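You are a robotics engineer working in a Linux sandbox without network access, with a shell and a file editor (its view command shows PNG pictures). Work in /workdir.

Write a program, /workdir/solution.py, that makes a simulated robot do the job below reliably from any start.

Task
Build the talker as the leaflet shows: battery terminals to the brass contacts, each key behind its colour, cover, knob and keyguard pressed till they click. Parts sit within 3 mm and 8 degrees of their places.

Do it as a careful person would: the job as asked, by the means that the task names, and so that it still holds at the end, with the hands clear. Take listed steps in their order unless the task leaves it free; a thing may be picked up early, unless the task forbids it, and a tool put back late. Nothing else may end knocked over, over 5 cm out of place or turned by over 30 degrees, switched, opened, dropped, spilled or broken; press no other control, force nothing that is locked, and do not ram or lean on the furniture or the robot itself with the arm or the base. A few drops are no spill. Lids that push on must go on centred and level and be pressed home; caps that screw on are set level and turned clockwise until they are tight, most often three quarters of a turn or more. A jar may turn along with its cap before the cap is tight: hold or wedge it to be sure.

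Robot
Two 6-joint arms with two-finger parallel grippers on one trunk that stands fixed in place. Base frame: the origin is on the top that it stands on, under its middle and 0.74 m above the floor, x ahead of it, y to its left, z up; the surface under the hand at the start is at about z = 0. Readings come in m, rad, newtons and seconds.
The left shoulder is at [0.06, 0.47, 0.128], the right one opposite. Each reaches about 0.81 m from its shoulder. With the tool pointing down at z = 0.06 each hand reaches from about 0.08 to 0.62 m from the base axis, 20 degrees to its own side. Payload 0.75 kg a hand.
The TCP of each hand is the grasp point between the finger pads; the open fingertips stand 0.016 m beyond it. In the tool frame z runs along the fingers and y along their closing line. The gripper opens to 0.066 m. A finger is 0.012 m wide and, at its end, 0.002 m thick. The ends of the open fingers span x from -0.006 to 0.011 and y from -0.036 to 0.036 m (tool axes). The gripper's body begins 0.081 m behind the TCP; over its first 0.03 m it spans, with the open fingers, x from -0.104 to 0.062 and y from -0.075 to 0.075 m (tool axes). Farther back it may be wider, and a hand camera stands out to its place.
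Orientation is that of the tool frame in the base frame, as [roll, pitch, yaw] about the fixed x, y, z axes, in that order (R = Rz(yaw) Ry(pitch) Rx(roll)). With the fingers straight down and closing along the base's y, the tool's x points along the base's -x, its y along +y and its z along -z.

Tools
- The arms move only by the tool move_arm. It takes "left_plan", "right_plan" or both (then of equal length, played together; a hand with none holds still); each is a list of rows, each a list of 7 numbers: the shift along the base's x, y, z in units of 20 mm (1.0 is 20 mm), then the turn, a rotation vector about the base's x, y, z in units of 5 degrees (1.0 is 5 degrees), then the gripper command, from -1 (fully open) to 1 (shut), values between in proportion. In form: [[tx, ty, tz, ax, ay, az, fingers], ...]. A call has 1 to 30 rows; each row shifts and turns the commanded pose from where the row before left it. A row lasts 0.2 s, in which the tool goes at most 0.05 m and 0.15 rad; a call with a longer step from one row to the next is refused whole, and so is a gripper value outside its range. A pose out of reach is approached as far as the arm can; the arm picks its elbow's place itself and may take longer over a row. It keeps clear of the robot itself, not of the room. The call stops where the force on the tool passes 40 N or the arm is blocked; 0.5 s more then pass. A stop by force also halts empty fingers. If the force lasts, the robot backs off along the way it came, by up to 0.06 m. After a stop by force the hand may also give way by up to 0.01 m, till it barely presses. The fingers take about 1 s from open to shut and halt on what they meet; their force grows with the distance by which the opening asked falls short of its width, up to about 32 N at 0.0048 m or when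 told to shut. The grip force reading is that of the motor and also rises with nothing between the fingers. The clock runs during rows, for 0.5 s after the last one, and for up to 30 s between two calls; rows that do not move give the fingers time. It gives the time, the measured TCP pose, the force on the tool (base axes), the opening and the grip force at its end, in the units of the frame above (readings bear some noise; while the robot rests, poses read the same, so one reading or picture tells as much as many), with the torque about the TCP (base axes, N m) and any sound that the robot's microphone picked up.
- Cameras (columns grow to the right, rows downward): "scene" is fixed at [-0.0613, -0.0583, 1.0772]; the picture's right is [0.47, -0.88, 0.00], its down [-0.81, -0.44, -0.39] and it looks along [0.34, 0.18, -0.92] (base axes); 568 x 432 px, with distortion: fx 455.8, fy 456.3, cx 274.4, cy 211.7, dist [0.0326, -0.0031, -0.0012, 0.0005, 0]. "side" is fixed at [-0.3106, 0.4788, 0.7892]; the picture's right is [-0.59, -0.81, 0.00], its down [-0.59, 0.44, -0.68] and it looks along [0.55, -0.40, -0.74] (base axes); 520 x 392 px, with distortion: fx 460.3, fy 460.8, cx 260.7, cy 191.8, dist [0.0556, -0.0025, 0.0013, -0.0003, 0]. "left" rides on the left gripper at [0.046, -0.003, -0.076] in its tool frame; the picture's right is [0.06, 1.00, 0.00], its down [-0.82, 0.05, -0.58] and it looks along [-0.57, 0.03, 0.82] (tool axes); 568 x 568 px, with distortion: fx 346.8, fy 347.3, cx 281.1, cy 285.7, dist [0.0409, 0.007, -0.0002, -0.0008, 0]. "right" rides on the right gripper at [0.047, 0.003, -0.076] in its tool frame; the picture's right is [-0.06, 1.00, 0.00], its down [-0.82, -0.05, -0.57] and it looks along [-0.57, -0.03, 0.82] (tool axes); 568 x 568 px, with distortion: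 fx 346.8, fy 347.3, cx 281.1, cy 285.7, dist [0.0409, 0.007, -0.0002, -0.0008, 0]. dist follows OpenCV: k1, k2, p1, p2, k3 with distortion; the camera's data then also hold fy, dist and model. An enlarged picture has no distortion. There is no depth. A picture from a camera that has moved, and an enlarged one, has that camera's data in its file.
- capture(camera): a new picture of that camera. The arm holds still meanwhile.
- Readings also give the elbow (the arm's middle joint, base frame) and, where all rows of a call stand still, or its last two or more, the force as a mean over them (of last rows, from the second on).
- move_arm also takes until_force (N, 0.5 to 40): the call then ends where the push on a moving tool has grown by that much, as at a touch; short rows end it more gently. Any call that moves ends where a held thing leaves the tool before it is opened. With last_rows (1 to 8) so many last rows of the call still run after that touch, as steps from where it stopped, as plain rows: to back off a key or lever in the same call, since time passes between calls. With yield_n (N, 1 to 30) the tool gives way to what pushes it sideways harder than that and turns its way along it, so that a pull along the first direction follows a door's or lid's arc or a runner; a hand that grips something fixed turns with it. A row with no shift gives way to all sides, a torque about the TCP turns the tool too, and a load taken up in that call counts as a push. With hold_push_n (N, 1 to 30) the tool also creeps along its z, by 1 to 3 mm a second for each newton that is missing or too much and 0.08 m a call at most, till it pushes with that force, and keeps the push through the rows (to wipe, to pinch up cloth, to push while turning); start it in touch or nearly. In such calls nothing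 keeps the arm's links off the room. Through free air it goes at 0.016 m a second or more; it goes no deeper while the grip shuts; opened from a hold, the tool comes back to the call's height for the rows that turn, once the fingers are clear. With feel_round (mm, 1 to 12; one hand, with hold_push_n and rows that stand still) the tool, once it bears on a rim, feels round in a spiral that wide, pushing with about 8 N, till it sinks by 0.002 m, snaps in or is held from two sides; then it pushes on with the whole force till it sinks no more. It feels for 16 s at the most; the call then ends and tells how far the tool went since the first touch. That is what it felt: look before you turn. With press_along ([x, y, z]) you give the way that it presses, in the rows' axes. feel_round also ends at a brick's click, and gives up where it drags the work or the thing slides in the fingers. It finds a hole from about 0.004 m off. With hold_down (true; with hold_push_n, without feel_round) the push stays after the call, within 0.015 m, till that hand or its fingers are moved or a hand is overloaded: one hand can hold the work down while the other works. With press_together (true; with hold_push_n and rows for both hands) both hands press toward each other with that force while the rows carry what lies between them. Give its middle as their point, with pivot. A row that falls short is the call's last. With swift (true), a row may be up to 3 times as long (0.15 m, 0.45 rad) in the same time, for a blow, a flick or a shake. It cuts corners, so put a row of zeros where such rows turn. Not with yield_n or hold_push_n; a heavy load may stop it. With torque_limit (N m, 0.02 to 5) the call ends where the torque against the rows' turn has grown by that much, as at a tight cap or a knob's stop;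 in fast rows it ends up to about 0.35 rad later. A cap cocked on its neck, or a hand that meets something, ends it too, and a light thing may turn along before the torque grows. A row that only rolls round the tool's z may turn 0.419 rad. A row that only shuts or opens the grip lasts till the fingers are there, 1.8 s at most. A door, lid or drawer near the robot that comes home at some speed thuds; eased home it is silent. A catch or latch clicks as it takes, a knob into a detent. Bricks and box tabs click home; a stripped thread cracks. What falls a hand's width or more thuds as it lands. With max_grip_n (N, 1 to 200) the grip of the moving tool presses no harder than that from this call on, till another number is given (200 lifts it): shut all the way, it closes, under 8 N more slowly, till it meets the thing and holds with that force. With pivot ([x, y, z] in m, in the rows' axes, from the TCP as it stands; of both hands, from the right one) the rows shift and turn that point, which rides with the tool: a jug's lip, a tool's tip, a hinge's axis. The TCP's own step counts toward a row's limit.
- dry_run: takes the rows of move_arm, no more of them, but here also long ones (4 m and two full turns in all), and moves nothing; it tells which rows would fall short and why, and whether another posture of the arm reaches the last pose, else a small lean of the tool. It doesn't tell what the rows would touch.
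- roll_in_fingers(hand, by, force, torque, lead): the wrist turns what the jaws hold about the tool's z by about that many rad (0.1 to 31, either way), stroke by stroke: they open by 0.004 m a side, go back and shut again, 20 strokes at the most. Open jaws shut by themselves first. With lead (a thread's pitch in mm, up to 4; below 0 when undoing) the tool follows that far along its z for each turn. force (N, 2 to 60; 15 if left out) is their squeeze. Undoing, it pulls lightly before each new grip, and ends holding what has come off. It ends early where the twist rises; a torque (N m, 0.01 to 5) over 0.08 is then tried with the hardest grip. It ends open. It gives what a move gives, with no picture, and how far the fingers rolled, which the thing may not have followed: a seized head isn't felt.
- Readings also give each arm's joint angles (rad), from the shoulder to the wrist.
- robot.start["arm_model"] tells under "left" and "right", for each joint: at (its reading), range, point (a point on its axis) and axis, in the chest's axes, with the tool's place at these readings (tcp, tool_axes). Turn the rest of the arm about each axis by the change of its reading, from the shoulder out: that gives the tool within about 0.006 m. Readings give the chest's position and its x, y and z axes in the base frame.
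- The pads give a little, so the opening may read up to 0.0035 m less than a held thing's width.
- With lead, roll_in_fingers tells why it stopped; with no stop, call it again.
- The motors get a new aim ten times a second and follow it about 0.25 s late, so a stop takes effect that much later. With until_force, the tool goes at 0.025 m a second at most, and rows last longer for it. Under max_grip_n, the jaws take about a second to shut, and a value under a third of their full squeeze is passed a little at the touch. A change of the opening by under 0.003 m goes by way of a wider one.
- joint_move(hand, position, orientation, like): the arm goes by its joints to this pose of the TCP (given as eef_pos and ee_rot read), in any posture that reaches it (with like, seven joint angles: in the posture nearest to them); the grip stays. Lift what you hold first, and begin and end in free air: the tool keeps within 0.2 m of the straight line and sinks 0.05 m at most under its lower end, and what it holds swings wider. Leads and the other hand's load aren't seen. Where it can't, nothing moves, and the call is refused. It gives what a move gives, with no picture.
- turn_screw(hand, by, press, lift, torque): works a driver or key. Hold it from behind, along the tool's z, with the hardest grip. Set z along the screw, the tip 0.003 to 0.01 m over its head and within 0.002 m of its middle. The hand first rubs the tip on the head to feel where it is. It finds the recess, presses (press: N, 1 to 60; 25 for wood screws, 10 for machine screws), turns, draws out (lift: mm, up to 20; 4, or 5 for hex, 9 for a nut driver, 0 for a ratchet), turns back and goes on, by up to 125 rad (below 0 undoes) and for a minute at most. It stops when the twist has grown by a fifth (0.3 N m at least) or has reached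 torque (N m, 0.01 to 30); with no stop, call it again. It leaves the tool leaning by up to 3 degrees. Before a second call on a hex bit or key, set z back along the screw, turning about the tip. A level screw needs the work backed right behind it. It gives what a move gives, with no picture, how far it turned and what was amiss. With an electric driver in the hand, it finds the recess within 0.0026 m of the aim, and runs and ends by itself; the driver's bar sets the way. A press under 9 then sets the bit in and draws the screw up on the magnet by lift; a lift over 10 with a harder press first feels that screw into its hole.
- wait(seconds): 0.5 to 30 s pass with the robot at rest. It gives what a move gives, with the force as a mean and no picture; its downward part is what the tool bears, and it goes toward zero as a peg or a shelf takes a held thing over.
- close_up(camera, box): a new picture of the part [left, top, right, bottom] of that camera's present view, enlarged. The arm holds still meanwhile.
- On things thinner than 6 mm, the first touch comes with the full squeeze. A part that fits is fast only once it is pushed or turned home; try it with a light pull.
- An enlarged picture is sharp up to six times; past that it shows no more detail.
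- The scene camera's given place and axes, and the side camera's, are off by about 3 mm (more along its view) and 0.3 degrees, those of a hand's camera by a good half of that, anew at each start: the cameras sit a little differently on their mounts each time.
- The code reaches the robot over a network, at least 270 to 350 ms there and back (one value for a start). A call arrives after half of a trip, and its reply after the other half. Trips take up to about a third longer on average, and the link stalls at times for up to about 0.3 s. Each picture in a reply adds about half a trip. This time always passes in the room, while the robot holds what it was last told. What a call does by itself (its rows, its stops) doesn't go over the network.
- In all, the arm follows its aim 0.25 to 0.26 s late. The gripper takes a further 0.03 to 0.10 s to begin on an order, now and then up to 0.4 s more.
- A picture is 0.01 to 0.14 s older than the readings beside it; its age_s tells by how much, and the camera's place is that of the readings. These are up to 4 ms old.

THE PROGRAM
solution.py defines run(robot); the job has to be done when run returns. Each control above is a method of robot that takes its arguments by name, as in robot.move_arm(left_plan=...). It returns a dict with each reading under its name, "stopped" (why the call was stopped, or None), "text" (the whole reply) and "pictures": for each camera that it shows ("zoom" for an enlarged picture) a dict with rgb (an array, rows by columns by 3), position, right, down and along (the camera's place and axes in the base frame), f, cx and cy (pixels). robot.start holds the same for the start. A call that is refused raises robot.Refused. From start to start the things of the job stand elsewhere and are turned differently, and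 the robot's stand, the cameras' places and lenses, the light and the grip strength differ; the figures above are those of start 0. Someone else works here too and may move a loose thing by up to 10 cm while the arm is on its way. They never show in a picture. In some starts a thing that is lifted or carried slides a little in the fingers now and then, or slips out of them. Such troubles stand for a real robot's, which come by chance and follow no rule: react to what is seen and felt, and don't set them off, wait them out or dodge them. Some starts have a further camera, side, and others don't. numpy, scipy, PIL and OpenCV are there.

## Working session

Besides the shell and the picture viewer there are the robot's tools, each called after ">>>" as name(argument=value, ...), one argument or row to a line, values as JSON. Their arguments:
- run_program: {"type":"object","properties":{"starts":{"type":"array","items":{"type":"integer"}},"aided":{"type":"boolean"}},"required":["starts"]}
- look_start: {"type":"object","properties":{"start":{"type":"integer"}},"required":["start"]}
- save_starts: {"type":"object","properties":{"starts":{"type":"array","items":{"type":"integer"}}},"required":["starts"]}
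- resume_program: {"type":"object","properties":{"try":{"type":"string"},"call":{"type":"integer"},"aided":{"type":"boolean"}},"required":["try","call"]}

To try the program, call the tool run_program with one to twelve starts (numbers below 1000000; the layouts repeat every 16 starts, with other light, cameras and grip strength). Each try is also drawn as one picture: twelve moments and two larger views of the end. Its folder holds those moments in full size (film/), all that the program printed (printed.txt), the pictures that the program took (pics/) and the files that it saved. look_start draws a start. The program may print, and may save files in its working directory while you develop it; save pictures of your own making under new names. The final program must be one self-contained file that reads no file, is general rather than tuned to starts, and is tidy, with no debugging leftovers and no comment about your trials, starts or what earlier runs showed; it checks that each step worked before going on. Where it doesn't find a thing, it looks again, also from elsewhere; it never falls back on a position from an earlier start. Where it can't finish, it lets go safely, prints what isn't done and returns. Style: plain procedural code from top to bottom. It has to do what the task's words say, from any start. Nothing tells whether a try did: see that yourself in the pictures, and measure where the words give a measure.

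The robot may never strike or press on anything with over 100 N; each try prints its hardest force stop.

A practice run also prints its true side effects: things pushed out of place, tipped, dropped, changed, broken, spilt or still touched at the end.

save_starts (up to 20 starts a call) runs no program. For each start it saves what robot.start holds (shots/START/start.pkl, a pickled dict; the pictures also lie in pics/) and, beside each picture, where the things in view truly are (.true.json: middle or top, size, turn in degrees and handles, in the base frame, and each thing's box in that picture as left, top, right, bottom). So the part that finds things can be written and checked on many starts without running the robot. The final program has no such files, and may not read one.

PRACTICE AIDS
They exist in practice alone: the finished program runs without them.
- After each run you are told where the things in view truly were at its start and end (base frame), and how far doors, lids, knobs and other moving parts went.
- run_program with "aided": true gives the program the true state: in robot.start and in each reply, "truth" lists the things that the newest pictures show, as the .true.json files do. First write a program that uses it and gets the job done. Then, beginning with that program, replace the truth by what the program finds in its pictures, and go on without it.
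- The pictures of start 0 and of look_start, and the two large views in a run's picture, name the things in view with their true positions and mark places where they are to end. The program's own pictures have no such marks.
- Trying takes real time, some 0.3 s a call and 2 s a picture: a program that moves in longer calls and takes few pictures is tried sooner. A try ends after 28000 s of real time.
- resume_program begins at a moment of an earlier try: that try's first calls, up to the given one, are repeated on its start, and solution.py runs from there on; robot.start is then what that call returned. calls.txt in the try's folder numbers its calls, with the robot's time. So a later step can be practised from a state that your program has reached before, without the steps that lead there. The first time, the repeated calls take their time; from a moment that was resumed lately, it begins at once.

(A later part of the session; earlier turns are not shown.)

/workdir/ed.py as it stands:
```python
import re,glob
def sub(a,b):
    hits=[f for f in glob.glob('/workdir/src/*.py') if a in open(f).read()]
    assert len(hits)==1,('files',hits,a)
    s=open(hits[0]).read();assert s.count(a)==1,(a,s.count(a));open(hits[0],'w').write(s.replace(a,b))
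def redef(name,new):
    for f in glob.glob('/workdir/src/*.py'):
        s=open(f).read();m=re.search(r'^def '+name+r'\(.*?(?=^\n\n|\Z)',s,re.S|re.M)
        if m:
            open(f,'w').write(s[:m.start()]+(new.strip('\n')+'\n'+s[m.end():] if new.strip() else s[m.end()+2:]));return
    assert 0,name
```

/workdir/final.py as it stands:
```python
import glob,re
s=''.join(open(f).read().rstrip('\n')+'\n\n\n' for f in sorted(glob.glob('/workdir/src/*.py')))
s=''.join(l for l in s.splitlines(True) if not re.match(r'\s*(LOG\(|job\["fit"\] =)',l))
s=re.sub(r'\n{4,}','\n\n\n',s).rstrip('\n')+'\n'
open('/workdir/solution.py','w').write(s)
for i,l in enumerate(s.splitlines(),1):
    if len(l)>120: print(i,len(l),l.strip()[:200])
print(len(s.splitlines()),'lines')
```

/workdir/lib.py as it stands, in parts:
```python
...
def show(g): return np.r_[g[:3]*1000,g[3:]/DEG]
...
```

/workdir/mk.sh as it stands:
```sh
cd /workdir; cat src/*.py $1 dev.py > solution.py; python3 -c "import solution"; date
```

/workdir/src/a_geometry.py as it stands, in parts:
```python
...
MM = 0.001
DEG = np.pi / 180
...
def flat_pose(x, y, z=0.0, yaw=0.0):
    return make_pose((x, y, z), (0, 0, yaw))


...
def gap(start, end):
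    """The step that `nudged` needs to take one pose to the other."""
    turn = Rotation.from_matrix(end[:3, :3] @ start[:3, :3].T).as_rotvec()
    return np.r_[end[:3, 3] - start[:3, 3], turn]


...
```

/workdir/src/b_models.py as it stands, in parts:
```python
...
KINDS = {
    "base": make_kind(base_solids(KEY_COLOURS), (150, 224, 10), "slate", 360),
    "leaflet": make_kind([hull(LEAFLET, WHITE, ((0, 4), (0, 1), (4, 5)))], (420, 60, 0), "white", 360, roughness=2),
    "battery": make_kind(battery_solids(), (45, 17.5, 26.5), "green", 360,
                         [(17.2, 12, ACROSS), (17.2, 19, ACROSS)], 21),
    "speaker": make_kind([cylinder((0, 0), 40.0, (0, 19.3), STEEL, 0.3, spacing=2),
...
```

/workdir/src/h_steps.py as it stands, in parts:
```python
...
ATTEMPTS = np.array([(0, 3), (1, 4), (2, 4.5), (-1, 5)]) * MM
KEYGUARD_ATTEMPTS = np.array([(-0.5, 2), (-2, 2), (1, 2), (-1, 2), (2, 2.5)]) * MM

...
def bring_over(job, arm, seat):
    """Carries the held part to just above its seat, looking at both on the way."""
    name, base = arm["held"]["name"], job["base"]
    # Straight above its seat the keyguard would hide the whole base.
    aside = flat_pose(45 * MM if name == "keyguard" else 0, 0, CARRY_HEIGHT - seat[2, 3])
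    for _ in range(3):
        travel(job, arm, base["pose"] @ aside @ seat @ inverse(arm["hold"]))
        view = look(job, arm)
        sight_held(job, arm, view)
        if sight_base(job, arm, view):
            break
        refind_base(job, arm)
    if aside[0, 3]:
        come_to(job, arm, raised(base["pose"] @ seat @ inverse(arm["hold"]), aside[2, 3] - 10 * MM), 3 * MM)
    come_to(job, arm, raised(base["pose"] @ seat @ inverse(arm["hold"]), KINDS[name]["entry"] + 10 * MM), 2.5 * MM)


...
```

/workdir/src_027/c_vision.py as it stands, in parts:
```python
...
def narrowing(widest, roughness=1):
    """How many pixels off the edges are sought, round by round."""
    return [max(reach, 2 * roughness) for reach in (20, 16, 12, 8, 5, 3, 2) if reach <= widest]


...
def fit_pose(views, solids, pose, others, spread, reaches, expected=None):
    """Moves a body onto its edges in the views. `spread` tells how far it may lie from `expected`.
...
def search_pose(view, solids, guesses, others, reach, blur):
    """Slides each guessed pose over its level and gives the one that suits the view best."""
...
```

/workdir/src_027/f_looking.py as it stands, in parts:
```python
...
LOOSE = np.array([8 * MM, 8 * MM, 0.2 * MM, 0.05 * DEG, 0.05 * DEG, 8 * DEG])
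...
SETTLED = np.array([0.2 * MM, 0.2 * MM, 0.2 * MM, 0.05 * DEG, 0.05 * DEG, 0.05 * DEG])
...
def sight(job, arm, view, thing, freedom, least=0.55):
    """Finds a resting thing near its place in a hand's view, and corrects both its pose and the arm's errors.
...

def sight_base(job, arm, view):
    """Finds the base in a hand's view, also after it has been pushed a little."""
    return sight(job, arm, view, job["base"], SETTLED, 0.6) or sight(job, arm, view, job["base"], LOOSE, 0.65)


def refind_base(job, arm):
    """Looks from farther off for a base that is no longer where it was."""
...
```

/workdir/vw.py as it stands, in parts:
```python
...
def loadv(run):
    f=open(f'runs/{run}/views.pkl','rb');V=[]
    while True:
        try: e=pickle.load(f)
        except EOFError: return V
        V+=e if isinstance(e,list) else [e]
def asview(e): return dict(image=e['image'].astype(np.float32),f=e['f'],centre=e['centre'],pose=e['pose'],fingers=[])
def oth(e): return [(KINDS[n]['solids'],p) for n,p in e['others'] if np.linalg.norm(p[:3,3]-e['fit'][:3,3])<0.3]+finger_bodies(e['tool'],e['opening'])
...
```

```bash
cd /workdir && cat > t26.py <<'EOF'
from vw import *
out=[]
for d in sorted(glob.glob('runs/02[478]*')):
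    for e in loadv(d[5:]):
        if e['name']=='base' and e['ok'] and e['match']<0.84:
            v=asview(e);pose=e['thing'];S=KINDS['base']['solids'];o=oth(e)
            reach=min(2.5*0.008*v['f']/np.linalg.norm(pose[:3,3]-v['pose'][:3,3]),56)
            st=search_pose(v,S,[pose@flat_pose(0,0,0,t*5*DEG) for t in range(-2,3)],o,reach,4)
            f=fit_pose([v],S,st,o,[8*MM,8*MM,.6*MM,.2*DEG,.2*DEG,8*DEG],narrowing(16),pose)
            g=show(gap(pose,f['pose']))
            if f['match']>0.84 or np.abs(g[:2]).max()>1.5: out.append(f"{d[5:8]}/{d[14:]}:{e['id']} {e['match']:.2f}>{f['match']:.2f} {g[0]:.1f},{g[1]:.1f},{g[5]:.1f}")
            else: out.append('.')
print(' | '.join(out))
EOF
python3 t26.py
```

```text
024/1111:138 0.83>0.97 0.1,-0.0,-0.0 | . | . | . | . | . | . | . | . | . | . | . | 024/2012:133 0.82>0.97 0.1,-0.1,0.0 | . | . | . | . | . | . | . | . | . | 027/3025:235 0.83>0.85 0.1,-0.1,-0.0 | . | 027/3036:120 0.84>0.96 0.1,-0.1,0.0 | . | . | . | . | . | . | . | . | . | 028/3003:148 0.84>0.84 -0.0,0.0,0.0 | . | . | . | 028/3003:371 0.78>0.91 -0.0,0.4,0.3 | 028/3003:385 0.84>0.87 -0.0,0.1,0.1 | . | . | 028/3014:350 0.80>0.99 -0.1,-2.7,0.3 | . | 028/3014:464 0.75>0.90 -0.2,-7.6,0.5 | 028/3014:469 0.81>0.95 -0.2,-9.1,0.2 | 028/3014:478 0.71>0.92 0.4,-5.3,0.0 | . | 028/3014:483 0.65>0.98 0.3,-11.2,0.0 | 028/3014:497 0.65>0.69 -0.3,-5.6,0.4 | 028/3014:499 0.62>0.68 -0.2,-1.6,0.1 | 028/3014:504 0.69>0.93 0.1,-0.4,-0.0 | 028/3036:128 0.82>0.97 0.1,-0.1,0.0 | . | . | . | . | 028/3069:380 0.81>0.47 -3.4,-5.5,-0.6 | .
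```

```bash
cd /workdir && cat > e1.py <<'EOF'
from ed import *
redef('sight_base','''
def sight_base(job, arm, view):
    """Finds the base in a hand's view, also after it has been pushed a little."""
    demands = ((SETTLED, 0.84), (LOOSE, 0.88), (SETTLED, 0.6), (LOOSE, 0.65))
    return any(sight(job, arm, view, job["base"], freedom, least) for freedom, least in demands)
''')
sub('[(-0.5, 2), (-2, 2), (1, 2), (-1, 2), (2, 2.5)]','[(0, 2), (1, 2), (-1, 2), (0, 2), (2, 2.5), (-2, 2.5)]')
EOF
python3 e1.py; python3 final.py; bash mk.sh; rm -rf src_029; cp -r src src_029
```

```text
1855 lines
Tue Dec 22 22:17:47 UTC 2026
```

>>> run_program(
  starts=[4000,4019,4036,4053,4072,4090,4110],
)

```text
start 4000: the program ran to its end; ended at 884 s after 386 calls; force stops 0; side effects: none; picture: runs/029_start4000/film.png
truly, at the start (base frame, m): block battery middle [0.297, 0.178, 0.013], turned -71.0 degrees; small speaker middle [0.295, 0.305, 0.01], turned 171.0 degrees; key switch middle [0.591, 0.237, 0.013], turned -97.0 degrees; blue key middle [0.157, -0.242, 0.013], turned -92.0 degrees; key switch middle [0.178, -0.052, 0.013], turned 155.0 degrees; green key middle [0.183, -0.341, 0.013], turned -103.0 degrees; key switch middle [0.095, 0.35, 0.013], turned 150.0 degrees; red key middle [0.2, -0.144, 0.013], turned -109.0 degrees; speaker cover middle [0.398, 0.265, 0.017], turned -90.0 degrees; volume knob middle [0.198, 0.336, 0.01], turned 6.0 degrees; keyguard middle [0.364, -0.265, 0.014], turned -92.0 degrees; talker base middle [0.317, 0.02, 0.028], turned -90.0 degrees; leaflet middle [0.583, -0.085, 0.133], turned -79.0 degrees
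truly, at the end (base frame, m): block battery middle [0.36, 0.077, 0.023], turned -90.0 degrees; small speaker middle [0.359, 0.002, 0.02], turned 156.0 degrees; key switch middle [0.293, 0.019, 0.023], turned -90.0 degrees; blue key middle [0.293, 0.088, 0.041], turned 162.0 degrees; key switch middle [0.293, -0.049, 0.023], turned 180.0 degrees; green key middle [0.294, 0.019, 0.041], turned 52.0 degrees; key switch middle [0.293, 0.088, 0.023], turned 180.0 degrees; red key middle [0.293, -0.049, 0.041], turned -123.0 degrees; speaker cover middle [0.359, 0.02, 0.027], turned -90.0 degrees; volume knob middle [0.359, -0.054, 0.054], turned 156.0 degrees; keyguard middle [0.293, 0.02, 0.024], turned -90.0 degrees
The talker is built.

start 4019: the program ran to its end; ended at 909 s after 387 calls; force stops 0; side effects: none; picture: runs/029_start4019/film.png
truly, at the start (base frame, m): block battery middle [0.14, 0.18, 0.013], turned -99.0 degrees; small speaker middle [0.138, 0.064, 0.01], turned -37.0 degrees; key switch middle [0.248, 0.278, 0.013], turned -62.0 degrees; blue key middle [0.144, -0.218, 0.013], turned -59.0 degrees; key switch middle [0.265, 0.209, 0.013], turned -18.0 degrees; green key middle [0.204, -0.336, 0.013], turned -69.0 degrees; key switch middle [0.194, 0.128, 0.013], turned -104.0 degrees; red key middle [0.284, -0.183, 0.013], turned -157.0 degrees; speaker cover middle [0.397, 0.326, 0.017], turned -96.0 degrees; volume knob middle [0.29, 0.336, 0.01], turned 135.0 degrees; keyguard middle [0.385, -0.263, 0.014], turned -95.0 degrees
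truly, at the end (base frame, m): block battery middle [0.359, 0.078, 0.023], turned -90.0 degrees; small speaker middle [0.359, 0.001, 0.02], turned -21.0 degrees; key switch middle [0.293, 0.087, 0.023], turned -90.0 degrees; blue key middle [0.293, 0.087, 0.041], turned -179.0 degrees; key switch middle [0.293, 0.019, 0.023], turned -90.0 degrees; green key middle [0.293, 0.019, 0.041], turned 81.0 degrees; key switch middle [0.293, -0.048, 0.023], turned -90.0 degrees; red key middle [0.294, -0.048, 0.041], turned -173.0 degrees; speaker cover middle [0.359, 0.02, 0.027], turned -90.0 degrees; volume knob middle [0.359, -0.054, 0.054], turned -89.0 degrees; keyguard middle [0.293, 0.02, 0.024], turned -90.0 degrees
Trying again, as the cover has slipped out of the fingers.
The talker is built.

start 4036: the program ran to its end; ended at 786 s after 349 calls; force stops 0; side effects: none; picture: runs/029_start4036/film.png
truly, at the start (base frame, m): block battery middle [0.261, 0.178, 0.013], turned -49.0 degrees; small speaker middle [0.483, 0.142, 0.01], turned -154.0 degrees; key switch middle [0.059, 0.258, 0.013], turned -66.0 degrees; blue key middle [0.334, -0.354, 0.013], turned -77.0 degrees; key switch middle [0.359, 0.379, 0.013], turned -122.0 degrees; green key middle [0.358, -0.48, 0.013], turned -140.0 degrees; key switch middle [0.094, 0.013, 0.013], turned 103.0 degrees; red key middle [0.269, -0.223, 0.013], turned -91.0 degrees; speaker cover middle [0.37, 0.218, 0.017], turned -96.0 degrees; volume knob middle [0.113, 0.272, 0.01], turned -64.0 degrees; keyguard middle [0.45, -0.301, 0.014], turned -80.0 degrees; talker base middle [0.317, -0.03, 0.028], turned -90.0 degrees
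truly, at the end (base frame, m): block battery middle [0.358, 0.029, 0.023], turned -90.0 degrees; small speaker middle [0.359, -0.048, 0.02], turned -170.0 degrees; key switch middle [0.293, -0.029, 0.023], turned 90.0 degrees; blue key middle [0.293, 0.039, 0.041], turned -46.0 degrees; key switch middle [0.293, 0.039, 0.023], turned -180.0 degrees; green key middle [0.293, -0.029, 0.041], turned -94.0 degrees; key switch middle [0.293, -0.098, 0.023], turned -180.0 degrees; red key middle [0.292, -0.098, 0.041], turned -91.0 degrees; speaker cover middle [0.359, -0.029, 0.027], turned -90.0 degrees; volume knob middle [0.359, -0.103, 0.054], turned 131.0 degrees; keyguard middle [0.293, -0.029, 0.024], turned -90.0 degrees
The talker is built.

start 4053: the program ran to its end; ended at 769 s after 338 calls; force stops 0; side effects: none; picture: runs/029_start4053/film.png
truly, at the start (base frame, m): block battery middle [0.264, 0.19, 0.013], turned -47.0 degrees; small speaker middle [0.462, 0.035, 0.01], turned 91.0 degrees; key switch middle [0.323, 0.318, 0.013], turned -1.0 degrees; blue key middle [0.203, -0.261, 0.013], turned -90.0 degrees; key switch middle [0.473, -0.044, 0.013], turned -46.0 degrees; green key middle [0.233, -0.429, 0.013], turned 107.0 degrees; key switch middle [0.122, 0.229, 0.013], turned 115.0 degrees; red key middle [0.295, -0.222, 0.013], turned -86.0 degrees; speaker cover middle [0.429, 0.254, 0.017], turned -76.0 degrees; volume knob middle [0.267, 0.302, 0.01], turned 36.0 degrees; keyguard middle [0.442, -0.321, 0.014], turned -75.0 degrees; talker base middle [0.317, -0.03, 0.028], turned -90.0 degrees; leaflet middle [0.615, -0.017, 0.133], turned -90.0 degrees
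truly, at the end (base frame, m): block battery middle [0.359, 0.028, 0.023], turned -90.0 degrees; small speaker middle [0.359, -0.048, 0.02], turned 77.0 degrees; key switch middle [0.293, 0.039, 0.023], turned -90.0 degrees; blue key middle [0.292, 0.039, 0.041], turned -89.0 degrees; key switch middle [0.292, -0.098, 0.023], turned 0.0 degrees; green key middle [0.292, -0.029, 0.041], turned 92.0 degrees; key switch middle [0.292, -0.029, 0.023], turned 90.0 degrees; red key middle [0.292, -0.098, 0.041], turned -86.0 degrees; speaker cover middle [0.359, -0.03, 0.027], turned -90.0 degrees; volume knob middle [0.359, -0.104, 0.054], turned 168.0 degrees; keyguard middle [0.293, -0.029, 0.024], turned -90.0 degrees
The talker is built.

start 4072: the program ran to its end; ended at 707 s after 310 calls; force stops 0; side effects: none; picture: runs/029_start4072/film.png
truly, at the start (base frame, m): block battery middle [0.246, 0.242, 0.013], turned -69.0 degrees; small speaker middle [0.185, 0.055, 0.01], turned -122.0 degrees; key switch middle [0.097, 0.282, 0.013], turned -53.0 degrees; blue key middle [0.205, -0.139, 0.013], turned -54.0 degrees; key switch middle [0.111, 0.048, 0.013], turned 16.0 degrees; green key middle [0.292, -0.353, 0.013], turned -179.0 degrees; key switch middle [0.164, 0.315, 0.013], turned -108.0 degrees; red key middle [0.31, -0.176, 0.013], turned 42.0 degrees; speaker cover middle [0.42, 0.33, 0.017], turned -96.0 degrees; volume knob middle [0.341, 0.328, 0.01], turned -129.0 degrees; keyguard middle [0.41, -0.25, 0.014], turned 82.0 degrees
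truly, at the end (base frame, m): block battery middle [0.358, 0.079, 0.023], turned -90.0 degrees; small speaker middle [0.359, 0.003, 0.02], turned -107.0 degrees; key switch middle [0.293, 0.021, 0.023], turned -90.0 degrees; blue key middle [0.292, 0.089, 0.041], turned -55.0 degrees; key switch middle [0.292, -0.048, 0.023], turned 90.0 degrees; green key middle [0.293, 0.021, 0.041], turned -164.0 degrees; key switch middle [0.293, 0.089, 0.023], turned 180.0 degrees; red key middle [0.292, -0.048, 0.041], turned 43.0 degrees; speaker cover middle [0.359, 0.02, 0.027], turned -90.0 degrees; volume knob middle [0.359, -0.054, 0.054], turned -159.0 degrees; keyguard middle [0.293, 0.02, 0.024], turned 90.0 degrees
The talker is built.

start 4090: the program ran to its end; ended at 841 s after 374 calls; force stops 0; side effects: none; picture: runs/029_start4090/film.png
truly, at the start (base frame, m): block battery middle [0.227, 0.253, 0.013], turned -92.0 degrees; small speaker middle [0.449, 0.471, 0.01], turned 162.0 degrees; key switch middle [0.188, -0.019, 0.013], turned -155.0 degrees; blue key middle [0.207, -0.238, 0.013], turned -96.0 degrees; key switch middle [0.092, 0.336, 0.013], turned -3.0 degrees; green key middle [0.209, -0.422, 0.013], turned 12.0 degrees; key switch middle [0.312, 0.403, 0.013], turned -103.0 degrees; red key middle [0.302, -0.145, 0.013], turned -74.0 degrees; speaker cover middle [0.484, 0.245, 0.017], turned -153.0 degrees; volume knob middle [0.17, 0.299, 0.01], turned -126.0 degrees; keyguard middle [0.384, -0.222, 0.014], turned -91.0 degrees; leaflet middle [0.599, -0.083, 0.133], turned -86.0 degrees
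truly, at the end (base frame, m): block battery middle [0.359, 0.078, 0.023], turned -90.0 degrees; small speaker middle [0.359, 0.002, 0.02], turned 114.0 degrees; key switch middle [0.293, -0.047, 0.023], turned -180.0 degrees; blue key middle [0.293, 0.088, 0.041], turned -98.0 degrees; key switch middle [0.293, 0.021, 0.023], turned 90.0 degrees; green key middle [0.293, 0.021, 0.041], turned -153.0 degrees; key switch middle [0.293, 0.089, 0.023], turned -180.0 degrees; red key middle [0.293, -0.047, 0.041], turned -91.0 degrees; speaker cover middle [0.359, 0.02, 0.027], turned -90.0 degrees; volume knob middle [0.359, -0.054, 0.054], turned 25.0 degrees; keyguard middle [0.293, 0.02, 0.024], turned -90.0 degrees
The talker is built.

start 4110: the program ran to its end; ended at 784 s after 339 calls; force stops 0; side effects: none; picture: runs/029_start4110/film.png
truly, at the start (base frame, m): block battery middle [0.231, 0.202, 0.013], turned 116.0 degrees; small speaker middle [0.399, 0.034, 0.01], turned -38.0 degrees; key switch middle [0.268, 0.341, 0.013], turned 143.0 degrees; blue key middle [0.111, -0.281, 0.013], turned -60.0 degrees; key switch middle [0.23, 0.288, 0.013], turned 158.0 degrees; green key middle [0.313, -0.521, 0.013], turned 114.0 degrees; key switch middle [0.134, 0.054, 0.013], turned -2.0 degrees; red key middle [0.228, -0.219, 0.013], turned -94.0 degrees; speaker cover middle [0.369, 0.28, 0.017], turned -99.0 degrees; volume knob middle [0.106, 0.315, 0.01], turned -53.0 degrees; keyguard middle [0.37, -0.304, 0.014], turned -114.0 degrees
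truly, at the end (base frame, m): block battery middle [0.308, 0.027, 0.023], turned -90.0 degrees; small speaker middle [0.309, -0.049, 0.02], turned -54.0 degrees; key switch middle [0.243, 0.036, 0.023], turned 90.0 degrees; blue key middle [0.243, 0.036, 0.041], turned 46.0 degrees; key switch middle [0.243, -0.032, 0.023], turned -180.0 degrees; green key middle [0.242, -0.033, 0.041], turned 174.0 degrees; key switch middle [0.243, -0.1, 0.023], turned 90.0 degrees; red key middle [0.243, -0.1, 0.041], turned -109.0 degrees; speaker cover middle [0.309, -0.032, 0.027], turned -90.0 degrees; volume knob middle [0.309, -0.106, 0.054], turned 156.0 degrees; keyguard middle [0.243, -0.032, 0.024], turned -90.0 degrees
The talker is built.
```

```bash
cd /workdir; python3 sm.py 029
```

```text
== 029_start4000
PLAN speaker 1.47 left 10 40.0 | sight 75 base False m 0.81 n 260  | sight 75 base False m 0.81 n 260  | SET 0.8 0.0 0 | OK[0.2 0.1 0.0 0.1 0 0.0]
PLAN switch 1.12 right 0 22.0 | SET 1.0 5.9 0 | sight 173 base False m 0.82 n 465  | sight 173 base False m 0.82 n 466  | OK[-0.1 0.0 -0.2 0.1 0.1 0.1]
PLAN switch 3.94 left 20 9.00 | REFIND 222 switch [91.2 347.3 0.0] | FOUND 224 [([96.8, 345.4])]
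PLAN switch 4.35 left 20 9.00 | SET -0.6 2.8 0 | sight 248 base False m 0.80 n 390  | sight 248 base False m 0.81 n 394  | OK[-0.2 -0.3 0.0 -0.2 0.1 0.8]
PLAN green key 1.12 right 10 39.6 | sight 284 green key False m 0.00 n 0  | REFIND 284 green key [183.5 -342.3 0.0] | FOUND 287 [([120.9, -335.3])]
PLAN red key 0.01 right 0 39.6 | SET 0.9 0.0 0 | sight 344 base False m 0.78 n 255  | sight 344 base False m 0.79 n 256  | OK[-0.1 0 -0.5 -0.1 0.1 0]
  plain:  bat cov kno swi(4.5,0.2) blu gre key | END 1049 310 MB 71
== 029_start4019
PLAN cover 0.63 left 10 58.0 | !! 96 move_arm stopped in row 11 (left hand): the held thing left the tool; the commanded pose is now the measured one [ | TROUBLE the cover has slipped out of the fingers | REFIND 96 cover [398.5 326.5 83.6] | FALLEN ['1.55 0', '1.55 0'] | FOUND 103 [([388.7, 334.7])]
PLAN cover 1.1 left 10 58.0 | SET 0.8 20.8 0 | OK[-0.2 -0.1 0.7 -0.1 0 -0.1] | !! 145 snap | PRESS cover [0.5 0.0] [3.3 -5.3 7.9] [True]
PLAN red key 0.01 right 0 39.6 | SET 0.2 0.7 0 | sight 349 base False m 0.75 n 233  | sight 349 base False m 0.75 n 233  | OK[0.8 0.9 0.1 0.1 0.1 0]
  plain:  bat spe kno swi swi swi blu gre(7.8,0.5) key | END 1035 311 MB 76
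== 029_start4036
PLAN switch 2.62 right 10 22.0 | SET 1.1 2.1 0 | sight 170 base False m 0.82 n 430  | sight 170 base False m 0.82 n 428  | OK[0.2 -0.1 -0.1 0 0.1 0.7]
PLAN blue key 0.47 right 10 39.6 | sight 238 base False m 0.84 n 147  | sight 238 base False m 0.84 n 147  | SET 0.7 2.8 0 | OK[0.7 0.9 0.3 -0.2 0.3 0]
PLAN red key 0.05 right 0 39.6 | SET -0.7 0.0 0 | sight 302 base False m 0.75 n 237  | sight 302 base False m 0.75 n 239  | OK[0.1 -0.1 0.0 -0.3 0.1 -0.1]
PLAN keyguard 0.22 right 0 58.0 | sight 307 keyguard False m 0.08 n 21  | REFIND 307 keyguard [448.5 -306.3 0.0] | FOUND 310 [([478.3, -355.5])]
  plain:  bat spe cov kno swi swi gre key | END 924 311 MB 62
== 029_start4053
PLAN knob 5.25 left 30 22.5 | sight 113 knob False m 0.00 n 0  | REFIND 113 knob [262.1 307.2 0.0] | FOUND 116 [([256.0, 366.6])]
PLAN switch 3.08 right 20 22.0 | SET 1.2 4.9 0 | sight 174 base False m 0.81 n 410  | sight 174 base False m 0.81 n 410  | OK[0.1 0.3 0.1 0 0.1 0.4]
PLAN switch 1.13 left 0 22.0 | SET 0.2 1.0 0 | sight 222 base False m 0.83 n 412  | sight 222 base False m 0.84 n 415  | OK[-0.3 -0.2 0 -0.3 0.2 0.5]
PLAN red key 0.01 right 0 39.6 | SET 0.3 2.3 0 | sight 300 base False m 0.75 n 236  | sight 300 base False m 0.75 n 236  | OK[-0.2 0.1 -0.1 -0.2 0 -0.1]
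  plain:  bat spe cov kno swi blu gre key | END 905 311 MB 70
== 029_start4072
PLAN speaker 1.41 left 10 40.0 | sight 70 base False m 0.77 n 254  | sight 70 base False m 0.77 n 253  | SET 0.2 0.0 0 | OK[0.1 0.2 0.0 0.1 0.1 0.0]
PLAN switch 2.21 right 10 22.0 | SET -0.4 0.0 0 | sight 153 base False m 0.83 n 475  | sight 153 base False m 0.83 n 473  | OK[-0.1 0.2 0.0 0.1 0.1 0.3]
PLAN red key 0.01 right 0 39.6 | SET -0.4 0.1 0 | sight 271 base False m 0.79 n 289  | sight 271 base False m 0.79 n 289  | OK[-0.1 -0.1 -0.1 -0.3 -0.2 -0.1]
  plain:  bat cov kno swi swi blu gre key | END 856 310 MB 62
== 029_start4090
labels ['blue', 'green', 'red'] ['battery'] | BAND 733 0.93 0.0
PLAN speaker 1.46 left 10 40.0 | sight 94 base False m 0.72 n 239  | sight 94 base False m 0.73 n 241  | SET 1.3 2.9 0 | OK[-0.2 -0.5 0.1 0.3 0 0.0]
PLAN switch 1.17 right 0 22.0 | SET 3.0 5.9 0 | SET -0.9 0.0 0 | sight 193 base False m 0.82 n 453  | sight 193 base False m 0.82 n 452  | OK[-0.2 0.1 -0.2 0 0.1 0.6]
PLAN switch 1.13 left 0 22.0 | SET 0.9 1.4 0 | sight 248 base False m 0.84 n 374  | sight 248 base False m 0.83 n 373  | OK[-0.2 0.1 -0.2 -0.1 0.2 0.4]
PLAN red key 0.03 right 0 39.6 | SET -0.7 0.0 0 | sight 323 base False m 0.76 n 234  | sight 323 base False m 0.76 n 233  | OK[-0.4 0.9 0.1 0 0 0]
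  plain: bat cov kno swi(5.8,0.9) blu gre key(8.6,-1.2)P | END 1011 310 MB 75
== 029_start4110
PLAN speaker 2.31 left 10 40.0 | sight 75 base False m 0.75 n 252  | sight 75 base False m 0.75 n 251  | SET 0.7 0.0 0 | OK[0.3 0.2 -0.2 0.2 0.0 0.0]
PLAN switch 1.45 right 0 22.0 | SET -1.3 0.0 0 | sight 170 base False m 0.81 n 432  | sight 170 base False m 0.81 n 433  | OK[-0.2 -0.3 -0.3 0.0 0.1 0.6]
PLAN blue key 0.89 right 10 39.6 | sight 229 base False m 0.79 n 124  | sight 229 base False m 0.80 n 124  | sight 231 base False m 0.84 n 91  | sight 231 base False m 0.82 n 89  | SET 1.1 6.6 0 | OK[0.9 0.4 -0.1 0.0 0.5 0.0]
PLAN red key 0.06 right 0 39.6 | SET 1.0 0.0 0 | sight 299 base False m 0.78 n 253  | sight 299 base False m 0.78 n 252  | OK[0.0 0.2 0.1 0 -0.2 0]
PLAN keyguard 0.1 right 0 58.0 | sight 315 base False m 0.84 n 56  | SET -0.3 0.0 0 | OK[0 0.0 1.4 -0.1 0.0 -0.1] | !! 335 snap | PRESS keyguard [-0.6 0.0] [2.1 1.4 10.3] [True, True, True] | END 921 307 MB 64
  plain:  bat cov kno swi swi gre | END 921 307 MB 64
```

```bash
cd /workdir && cat final.py && python3 final.py && python3 -c "import solution" && wc -l solution.py && grep -n "LOG\|open(\|imwrite\|pickle" solution.py | head -20
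```

```text
import glob,re
s=''.join(open(f).read().rstrip('\n')+'\n\n\n' for f in sorted(glob.glob('/workdir/src/*.py')))
s=''.join(l for l in s.splitlines(True) if not re.match(r'\s*(LOG\(|job\["fit"\] =)',l))
s=re.sub(r'\n{4,}','\n\n\n',s).rstrip('\n')+'\n'
open('/workdir/solution.py','w').write(s)
for i,l in enumerate(s.splitlines(),1):
    if len(l)>120: print(i,len(l),l.strip()[:200])
print(len(s.splitlines()),'lines')
1855 lines
1855 solution.py
```

```bash
cd /workdir && sed -n 1,420p solution.py
```

```text
"""Builds the talker: battery, speaker, cover, knob, switches, keys and keyguard.

Every part and the base have a model made of boxes and cylinders. The models' edges are
fitted to the pictures: the fixed cameras tell where things lie, and a hand's camera tells
where the held part is with respect to its seat. Poses are 4 x 4 matrices, lengths metres.
"""
import itertools

import cv2
import numpy as np
from scipy.spatial import ConvexHull
from scipy.spatial.transform import Rotation

MM = 0.001
DEG = np.pi / 180
UP = np.array([0.0, 0.0, 1.0])
# A step that fails raises RuntimeError; a picture that shows next to nothing may end in one of the others.
TROUBLES = (RuntimeError, ValueError, ArithmeticError, cv2.error)


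# ---------------------------------------------------------------- poses

def make_pose(position=(0, 0, 0), turn=(0, 0, 0)):
    pose = np.eye(4)
    pose[:3, :3] = cv2.Rodrigues(np.array(turn, float))[0]
    pose[:3, 3] = position
    return pose


def flat_pose(x, y, z=0.0, yaw=0.0):
    return make_pose((x, y, z), (0, 0, yaw))


def inverse(pose):
    back = np.eye(4)
    back[:3, :3] = pose[:3, :3].T
    back[:3, 3] = -pose[:3, :3].T @ pose[:3, 3]
    return back


def carry(pose, points):
    return np.asarray(points) @ pose[:3, :3].T + pose[:3, 3]


def nudged(pose, step):
    """The pose shifted by step[:3] and turned about its own origin by step[3:]."""
    moved = make_pose(turn=step[3:]) @ pose
    moved[:3, 3] = pose[:3, 3] + step[:3]
    return moved


def raised(pose, height):
    return make_pose((0, 0, height)) @ pose


def gap(start, end):
    """The step that `nudged` needs to take one pose to the other."""
    turn = Rotation.from_matrix(end[:3, :3] @ start[:3, :3].T).as_rotvec()
    return np.r_[end[:3, 3] - start[:3, 3], turn]


def lever(offset):
    """Turns a step about one point into the same step about a point at this offset from it."""
    rates = np.eye(6)
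    rates[:3, 3:] = np.cross(np.eye(3), offset).T
    return rates


def yaw_of(pose):
    return np.arctan2(pose[1, 0], pose[0, 0])


def tilt_of(pose):
    return np.arccos(np.clip(pose[2, 2], -1, 1))


def stands(pose):
    """Tells whether this is the pose of a thing that stands upright on the table."""
    return abs(pose[2, 3]) < 0.5 * MM and tilt_of(pose) < DEG


def wrap(angle, period=2 * np.pi):
    return (angle + period / 2) % period - period / 2


def unit(vectors):
    return vectors / np.maximum(np.linalg.norm(vectors, axis=-1, keepdims=True), 1e-12)


# ---------------------------------------------------------------- solids
# A solid is convex but for upright bores. Each row of its "edges" holds a point on an edge,
# the normals of the two faces that meet there and the radius that the edge is rounded with.

def ring_edges(x, y, z, radius, outward, upward, bevel, spacing):
    count = max(16, int(2 * np.pi * radius / spacing))
    rows = []
    for angle in np.arange(count) * 2 * np.pi / count:
        c, s = np.cos(angle), np.sin(angle)
        rows.append([x + radius * c, y + radius * s, z, outward * c, outward * s, 0, 0, 0, upward, bevel])
    return rows


def box(middle, size, heights, colour, bevel=0.0, bores=(), spacing=2.5):
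    """An upright box, given in millimetres; bores are (x, y, diameter)."""
    centre = np.array([*middle, np.mean(heights)]) * MM
    half = np.array([*size, heights[1] - heights[0]]) * MM / 2
    axes, edges = np.eye(3), []
    for a, b, c in ((0, 1, 2), (1, 0, 2), (2, 0, 1)):
        reach = half[a] - (bevel + 1.0) * MM
        if reach <= 0:
            continue
        for sb in (-1, 1) if half[b] > 0.1 * MM else (1,):
            for sc in (-1, 1) if half[c] > 0.1 * MM else (1,):
                for along in np.linspace(-reach, reach, int(2 * reach / (spacing * MM)) + 2):
                    point = centre + along * axes[a] + sb * half[b] * axes[b] + sc * half[c] * axes[c]
                    edges.append([*point, *(sb * axes[b]), *(sc * axes[c]), bevel * MM])
    bores = [(x * MM, y * MM, d * MM / 2) for x, y, d in bores]
    for x, y, radius in bores:
        edges += ring_edges(x, y, heights[1] * MM, radius, -1, 1, 0, spacing * MM)
        edges += ring_edges(x, y, heights[0] * MM, radius, -1, -1, 0, spacing * MM)
    return {"normals": np.r_[axes, -axes], "limits": np.r_[centre + half, half - centre], "round": None,
            "bores": bores, "colour": np.array(colour, float), "edges": np.array(edges)}


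def cylinder(middle, diameter, heights, colour, bevel=0.0, bore=0.0, spacing=2.5):
    """An upright cylinder or tube, given in millimetres."""
    x, y, radius = middle[0] * MM, middle[1] * MM, diameter * MM / 2
    low, high = heights[0] * MM, heights[1] * MM
    edges = []
    for z, upward in ((high, 1), (low, -1)) if high - low > 0.2 * MM else ((high, 1),):
        edges += ring_edges(x, y, z, radius, 1, upward, bevel * MM, spacing * MM)
        if bore:
            edges += ring_edges(x, y, z, bore * MM / 2, -1, upward, bevel * MM, spacing * MM)
    return {"normals": np.array([UP, -UP]), "limits": np.array([high, -low]), "round": (x, y, radius),
            "bores": [(x, y, bore * MM / 2)] if bore else [], "colour": np.array(colour, float),
            "edges": np.array(edges)}


def hull(corners, colour=(np.nan,) * 3, lines=()):
    """A convex shape given by its corners in millimetres; `lines` are the pairs of corners to be fitted.

    Without a colour it only hides what lies behind it.
    """
    corners = np.array(corners, float) * MM
    planes = np.unique(ConvexHull(corners).equations.round(9), axis=0)
    edges = []
    for a, b in lines:
        faces = planes[np.argsort(np.abs(planes[:, :3] @ (corners[a] + corners[b]) / 2 + planes[:, 3]))[:2], :3]
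        edges += [[*(corners[a] + share * (corners[b] - corners[a])), *faces.ravel(), 0]
                  for share in np.linspace(0.1, 0.9, 14)]
    return {"normals": planes[:, :3], "limits": -planes[:, 3], "round": None, "bores": [],
            "colour": np.array(colour, float), "edges": np.array(edges).reshape(-1, 10)}


def cross_circle(origin, rays, circle):
    """Where rays enter and leave an endless upright cylinder."""
    offset = origin[:2] - circle[:2]
    a = np.maximum((rays[:, :2] ** 2).sum(1), 1e-12)
    b = rays[:, :2] @ offset
    square = b * b - a * (offset @ offset - circle[2] ** 2)
    root = np.sqrt(np.maximum(square, 0))
    return np.where(square > 0, (-b - root) / a, np.inf), np.where(square > 0, (root - b) / a, -np.inf)


def cast_rays(bodies, origin, rays):
    """Distance and expected colour along unit rays, for bodies given as (solids, pose)."""
    depth = np.full(len(rays), np.inf)
    colour = np.tile(np.array(WOOD, float), (len(rays), 1))
    for solids, pose in bodies:
        start, ways = carry(inverse(pose), origin), rays @ pose[:3, :3]
        for solid in solids:
            rate = ways @ solid["normals"].T
            rate[np.abs(rate) < 1e-12] = 1e-12
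            reach = (solid["limits"] - solid["normals"] @ start) / rate
            entries = np.where(rate < 0, reach, -np.inf)
            enter, leave = entries.max(1), np.where(rate > 0, reach, np.inf).min(1)
            lit = solid["normals"][entries.argmax(1)] @ pose[2, :3] > 0.4
            if solid["round"]:
                first, last = cross_circle(start, ways, solid["round"])
                lit &= enter > first
                enter, leave = np.maximum(enter, first), np.minimum(leave, last)
            for bore in solid["bores"]:
                first, last = cross_circle(start, ways, bore)
                inside = (first < enter) & (enter < last)
                lit &= ~inside
                enter = np.where(inside, last, enter)
            hit = (enter < leave) & (leave > 0) & (enter < depth)
            depth[hit] = enter[hit]
            colour[hit] = solid["colour"] * np.where(lit[hit], 1.0, SIDE_SHADE)[:, None]
    return depth, colour


def distance_to(bodies, points):
    """How far each point lies outside the nearest of the bodies."""
    nearest = np.full(len(points), np.inf)
    for solids, pose in bodies:
        local = carry(inverse(pose), points)
        for solid in solids:
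            outside = local @ solid["normals"].T - solid["limits"]
            if solid["round"]:
                outside = np.c_[outside, np.linalg.norm(local[:, :2] - solid["round"][:2], axis=1) - solid["round"][2]]
            distance = np.linalg.norm(np.maximum(outside, 0), axis=1) + np.minimum(outside.max(1), 0)
            nearest = np.minimum(nearest, distance)
    return nearest


# ---------------------------------------------------------------- the kit
# Each thing's origin is the middle of its underside. The base's x runs from the labels to the
# back and its y from the red label to the blue one; a long part's x runs along it.

WOOD = (185, 145, 90)
SLATE, GREY, WHITE, BLACK = (80, 80, 82), (175, 172, 165), (205, 195, 180), (42, 40, 38)
STEEL, BRASS, YELLOW, TEAL = (150, 140, 128), (185, 130, 30), (225, 170, 35), (60, 122, 80)
HOLLOW = (85, 65, 40)
KEY_COLOURS = {"blue": (50, 95, 170), "green": (55, 140, 65), "red": (195, 50, 42)}
SIDE_SHADE = 0.7

FLOOR = 10.0
FRONT_ROW, BACK_ROW, LABEL_ROW = -23.9, 42.15, -63.8
KEY_PLACES = (68.0, 0.0, -68.0)
BATTERY_Y, SPEAKER_Y, SHAFT_Y = 58.0, -18.0, -74.0


def frame(x, y, size, top):
    walls = []
    for sign in (-1, 1):
        walls.append(box((x + sign * (size[0] - 2.9) / 2, y), (2.9, size[1]), (FLOOR, top), GREY, 1.1))
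        walls.append(box((x, y + sign * (size[1] - 2.9) / 2), (size[0], 2.9), (FLOOR, top), GREY, 1.1))
    return walls


def base_solids(labels):
    solids = [box((0, 0), (149.5, 223.5), (2.5, FLOOR), SLATE, 2.7, spacing=4)]
    for label, y in zip(labels, KEY_PLACES):
        solids.append(box((LABEL_ROW, y), (15.7, 57.0), (10.9, 11.0), KEY_COLOURS[label]))
        solids += frame(FRONT_ROW, y, (28.8, 28.8), 16.7)
    solids += frame(BACK_ROW, BATTERY_Y, (24.8, 55.7), 18.4)
    solids.append(box((BACK_ROW, 30.7), (13.2, 3.5), (18, 34.1), BRASS, 0.8))
    solids.append(cylinder((BACK_ROW, SPEAKER_Y), 47.4, (FLOOR, 16.2), GREY, 1.0, 41.0))
    for diameter, heights in ((16, (FLOOR, 21.9)), (9, (21.9, 40.4)), (6, (40.4, 54.6))):
        solids.append(cylinder((BACK_ROW, SHAFT_Y), diameter, heights, STEEL, 0.5))
    return solids + [box((x, y), (50.6, 6.0), (8, 17.0), GREY, 1.5)
                     for x in (FRONT_ROW, BACK_ROW) for y in (-101.6, 101.6)]


def battery_solids():
    solids = [box((0, 0), (45.2, 17.0), (0, 26.4), TEAL, 1.1, spacing=1.5)]
    solids += [box((16.3, y), (11.1, 0.1), (1.5, 25.0), WHITE, spacing=6) for y in (-8.55, 8.55)]
    return solids + [box((24.1, 0), (3.4, 5.5), (z - 3.5, z + 3.5), STEEL, 1.5) for z in (6.9, 19.6)]


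def make_kind(solids, size, tint, symmetry, grips=(), entry=0.0, snaps=False, roughness=1):
    """`symmetry` is the turn that leaves a thing looking the same, in degrees; 0 for a round one.

    Each of its `grips`, the best first, is the width that the fingers close on, the height of their tips
    above its underside and the turns at which they can do so. A part may first touch its seat at the
    height `entry` above it. `roughness` widens the fit's tolerance.
    """
    return {"solids": solids, "size": np.array(size) * MM, "tint": tint, "symmetry": symmetry * DEG,
            "corners": np.concatenate([solid["edges"][:, :3] for solid in solids]),
            "grips": grips, "entry": entry * MM, "snaps": snaps, "roughness": roughness}


ACROSS, SQUARELY, ANY_WAY = (0, 180), (0, 90, 180, 270), range(0, 360, 15)
LEAFLET = [(x, y, z) for x in (-210, 210) for y, z in ((-30, 0), (29, 105), (120, 262), (162, 0))]
KINDS = {
    "base": make_kind(base_solids(KEY_COLOURS), (150, 224, 10), "slate", 360),
    "leaflet": make_kind([hull(LEAFLET, WHITE, ((0, 4), (0, 1), (4, 5)))], (420, 60, 0), "white", 360, roughness=2),
    "battery": make_kind(battery_solids(), (45, 17.5, 26.5), "green", 360,
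                         [(17.2, 12, ACROSS), (17.2, 19, ACROSS)], 21),
    "speaker": make_kind([cylinder((0, 0), 40.0, (0, 19.3), STEEL, 0.3, spacing=2),
                          cylinder((0, 0), 37.0, (19.6, 19.7), BLACK, 0.01, spacing=1.2)],
                         (40, 40, 20), "black", 0, [(40, 8.5, ANY_WAY)], 6.5),
    "cover": make_kind([box((0, 0), (216, 58.1), (0, 34), WHITE, 0.3),
                        cylinder((73.8, 0), 9.6, (34, 34.1), BLACK, spacing=1)],
                       (216, 58, 34), "white", 360, [(58, 16, ACROSS)], 14, snaps=True),
    "knob": make_kind([cylinder((0, 0), 21.0, (0, 9), BLACK, 0.3, spacing=1),
                       cylinder((0, 0), 22.3, (9, 19), BLACK, 0.3, spacing=0.7)],
                      (22, 22, 19), "black", 0, [(22.5, 6, ANY_WAY), (22.5, 12, ANY_WAY)], 11,
                      snaps=True, roughness=2.5),
    "switch": make_kind([box((0, 0), (21.8, 21.8), (0, 16), BLACK, 0.85, spacing=1.2),
                         cylinder((0, 0), 9.1, (16, 25.4), YELLOW, 0.85, spacing=0.8)],
                        (22, 22, 16), "black", 90, [(22, 8, SQUARELY), (9, 18, ANY_WAY)], 7),
    "keyguard": make_kind([box((0, 0), (216, 58.1), (0, 28), WHITE, 0.3)] +
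                          [cylinder((x, 0), 42.1, (28, 28.1), HOLLOW) for x in KEY_PLACES],
                          (216, 58, 28), "white", 180, [(58, 19, ACROSS)], 15, snaps=True),
}
KINDS.update({f"{name} key": make_kind([cylinder((0, 0), 46.3, (0, 1.5), colour, 0.3, spacing=1.5),
                                        cylinder((0, 0), 40.1, (0.5, 24.4), colour, 3.0, spacing=1.5)],
                                       (43, 43, 25), name, 0, [(39.6, 10, ANY_WAY)], 9)
              for name, colour in KEY_COLOURS.items()})


# ---------------------------------------------------------------- the gripper

FULL_OPENING = 66 * MM
FINGERTIP = np.array([3.5, 0, 16]) * MM
PAD = np.array([3.5, 0, 11]) * MM


def taper(*sections):
    """The corners of a shape whose sections are given as (z, span in x, span in y)."""
    return np.array([(x, y, z) for z, xs, ys in sections for x in xs for y in ys], float)


FINGER_END = taper((16, (-0.9, 9.1), (0, 1.7)), (-10, (-8.1, 14.5), (1.45, 11.9)))
FINGER_SHADES = (taper((17, (-2, 10), (-0.8, 3)), (-70, (-30, 24), (0.5, 39))),
                 taper((-49, (-40, 24), (8, 75)), (-95, (-60, 24), (8, 75))))
FINGERS = {side: [hull(corners * (1, side, 1)) for corners in FINGER_SHADES] for side in (-1, 1)}
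FINGER_POINTS = np.concatenate([taper((z, (-1 - 0.3 * (16 - z), 4, 9 + 0.2 * (16 - z)), (0, 2 + 0.4 * (16 - z))))
                                for z in (16, 8, 0, -10, -22, -35, -50)]) * MM
BODY_POINTS = taper((-70, (62,), (-15, 15)), (-75, (-30, 0, 30), (-85, -40, 40, 85)), (-110, (-30, 30, 75), (-40, 40)),
                    (-110, (-30, 30), (-85, 85)), (-81, (-104, -70), (-20, 20)), (-120, (-130,), (-25, 25)),
                    (-170, (-45, 45), (-45, 45)), (-235, (-40, 40), (-40, 40))) * MM


def gripper_points(tool, opening):
    """Points on the outside of the fingers, and on that of the gripper's body."""
    finger = FINGER_POINTS + (0, opening / 2, 0)
    return carry(tool, np.r_[finger, finger * (1, -1, 1)]), carry(tool, BODY_POINTS)


def pointing_down(yaw, pitch=0.0):
    """The tool's turn with its camera facing along `yaw`; a negative pitch swings the fingers that way."""
    return flat_pose(0, 0, 0, yaw) @ make_pose(turn=(0, np.pi + pitch, 0))


def finger_bodies(tool, opening):
    return [(solids, tool @ make_pose((0, side * opening / 2, 0))) for side, solids in FINGERS.items()]


# ---------------------------------------------------------------- fitting models to pictures

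def make_view(picture):
    """A picture without distortion, with its camera's pose and lens."""
    pose = np.eye(4)
    axes = np.array([picture["right"], picture["down"], picture["along"]], float).T
    pose[:3, :3] = Rotation.from_matrix(axes).as_matrix()
    pose[:3, 3] = picture["position"]
    f, centre = picture["f"], np.array([picture["cx"], picture["cy"]])
    image = np.asarray(picture["rgb"], np.float32)
    if picture.get("dist") is not None:
        lens = np.array([[f, 0, centre[0]], [0, picture.get("fy", f), centre[1]], [0, 0, 1]])
        plain = np.array([[f, 0, centre[0]], [0, f, centre[1]], [0, 0, 1]])
        maps = cv2.initUndistortRectifyMap(lens, np.array(picture["dist"], float), None, plain,
                                           image.shape[1::-1], cv2.CV_32FC1)
        image = cv2.remap(image, *maps, cv2.INTER_CUBIC, borderMode=cv2.BORDER_REPLICATE)
    return {"image": image, "pose": pose, "f": f, "centre": centre, "fingers": []}


def fingers_in(view):
    """The fingers that hide a part of a hand's view; the view keeps them in its camera's frame."""
    return [(solids, view["pose"] @ pose) for solids, pose in view["fingers"]]


def to_pixels(view, points):
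    seen = carry(inverse(view["pose"]), points)
    return view["centre"] + view["f"] * seen[..., :2] / np.maximum(seen[..., 2:], 1e-4)


def to_rays(view, pixels):
    flat = (np.asarray(pixels, float) - view["centre"]) / view["f"]
    return unit(np.concatenate([flat, np.ones_like(flat[..., :1])], -1)) @ view["pose"][:3, :3].T


def on_level(view, pixels, height):
    """Where the pixels' rays meet the level plane at that height."""
    rays, eye = to_rays(view, pixels), view["pose"][:3, 3]
    return eye + rays * (height - eye[2]) / np.minimum(rays[..., 2:], -1e-3)


def in_picture(view, pixels, margin=4):
    size = np.array(view["image"].shape[1::-1])
    return ((pixels > margin) & (pixels < size - 1 - margin)).all(-1)


def sample(image, pixels):
    pixels = np.asarray(pixels, np.float32)
    return cv2.remap(image, pixels[..., 0], pixels[..., 1], cv2.INTER_LINEAR, borderMode=cv2.BORDER_REPLICATE)


def flank_edges(solid, eye):
    """The two lines along which a cylinder's side turns away from the eye."""
    x, y, radius = solid["round"]
    high, low = solid["limits"] * (1, -1)
    offset = eye[:2] - (x, y)
    margin = solid["edges"][0, 9] + 0.7 * MM
    if np.linalg.norm(offset) <= radius or high - low < 2 * margin + MM:
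        return np.zeros((0, 10))
    rows = []
    for sign in (-1, 1):
        angle = np.arctan2(offset[1], offset[0]) + sign * np.arccos(radius / np.linalg.norm(offset))
        faces = [f(angle + side) for side in (-0.1, 0.1) for f in (np.cos, np.sin, np.zeros_like)]
        for z in np.arange(low + margin, high - margin, 1.5 * MM):
            rows.append([x + radius * np.cos(angle), y + radius * np.sin(angle), z, *faces, 0])
    return np.array(rows)


def edge_points(solids, eye):
    """A body's edge rows, where each rounded edge appears from the eye, and how crisp it is (0: turned away)."""
    rows = np.concatenate([s["edges"] for s in solids] + [flank_edges(s, eye) for s in solids if s["round"]])
    corner, first, second, bevel = rows[:, :3], rows[:, 3:6], rows[:, 6:9], rows[:, 9:]
    sight = unit(eye - corner)
    facing = np.stack([(first * sight).sum(1), (second * sight).sum(1)], 1)
    outline = facing.min(1) <= 0
    grazing = unit(first * np.abs(facing[:, 1:]) + second * np.abs(facing[:, :1]))
    points = corner + bevel * (np.where(outline[:, None], grazing, unit(first + second)) - first - second)
    crisp = np.where(outline | (bevel[:, 0] == 0), 1.0, 0.15) * (facing.max(1) > 0)
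    return rows, points, crisp


def visible_edges(view, solids, pose, others):
    """The points of a body's edges that the view should show, with the change of colour across them."""
    eye = carry(inverse(pose), view["pose"][:3, 3])
    rows, points, crisp = edge_points(solids, eye)
    keep = (crisp > 0) & in_picture(view, to_pixels(view, carry(pose, points)), 12)
    rows, points, crisp = rows[keep], points[keep], crisp[keep]
    corner, tangents = rows[:, :3], unit(np.cross(rows[:, 3:6], rows[:, 6:9]))
    pixels = to_pixels(view, carry(pose, corner))
    along = to_pixels(view, carry(pose, corner + 0.1 * MM * tangents)) - pixels
```

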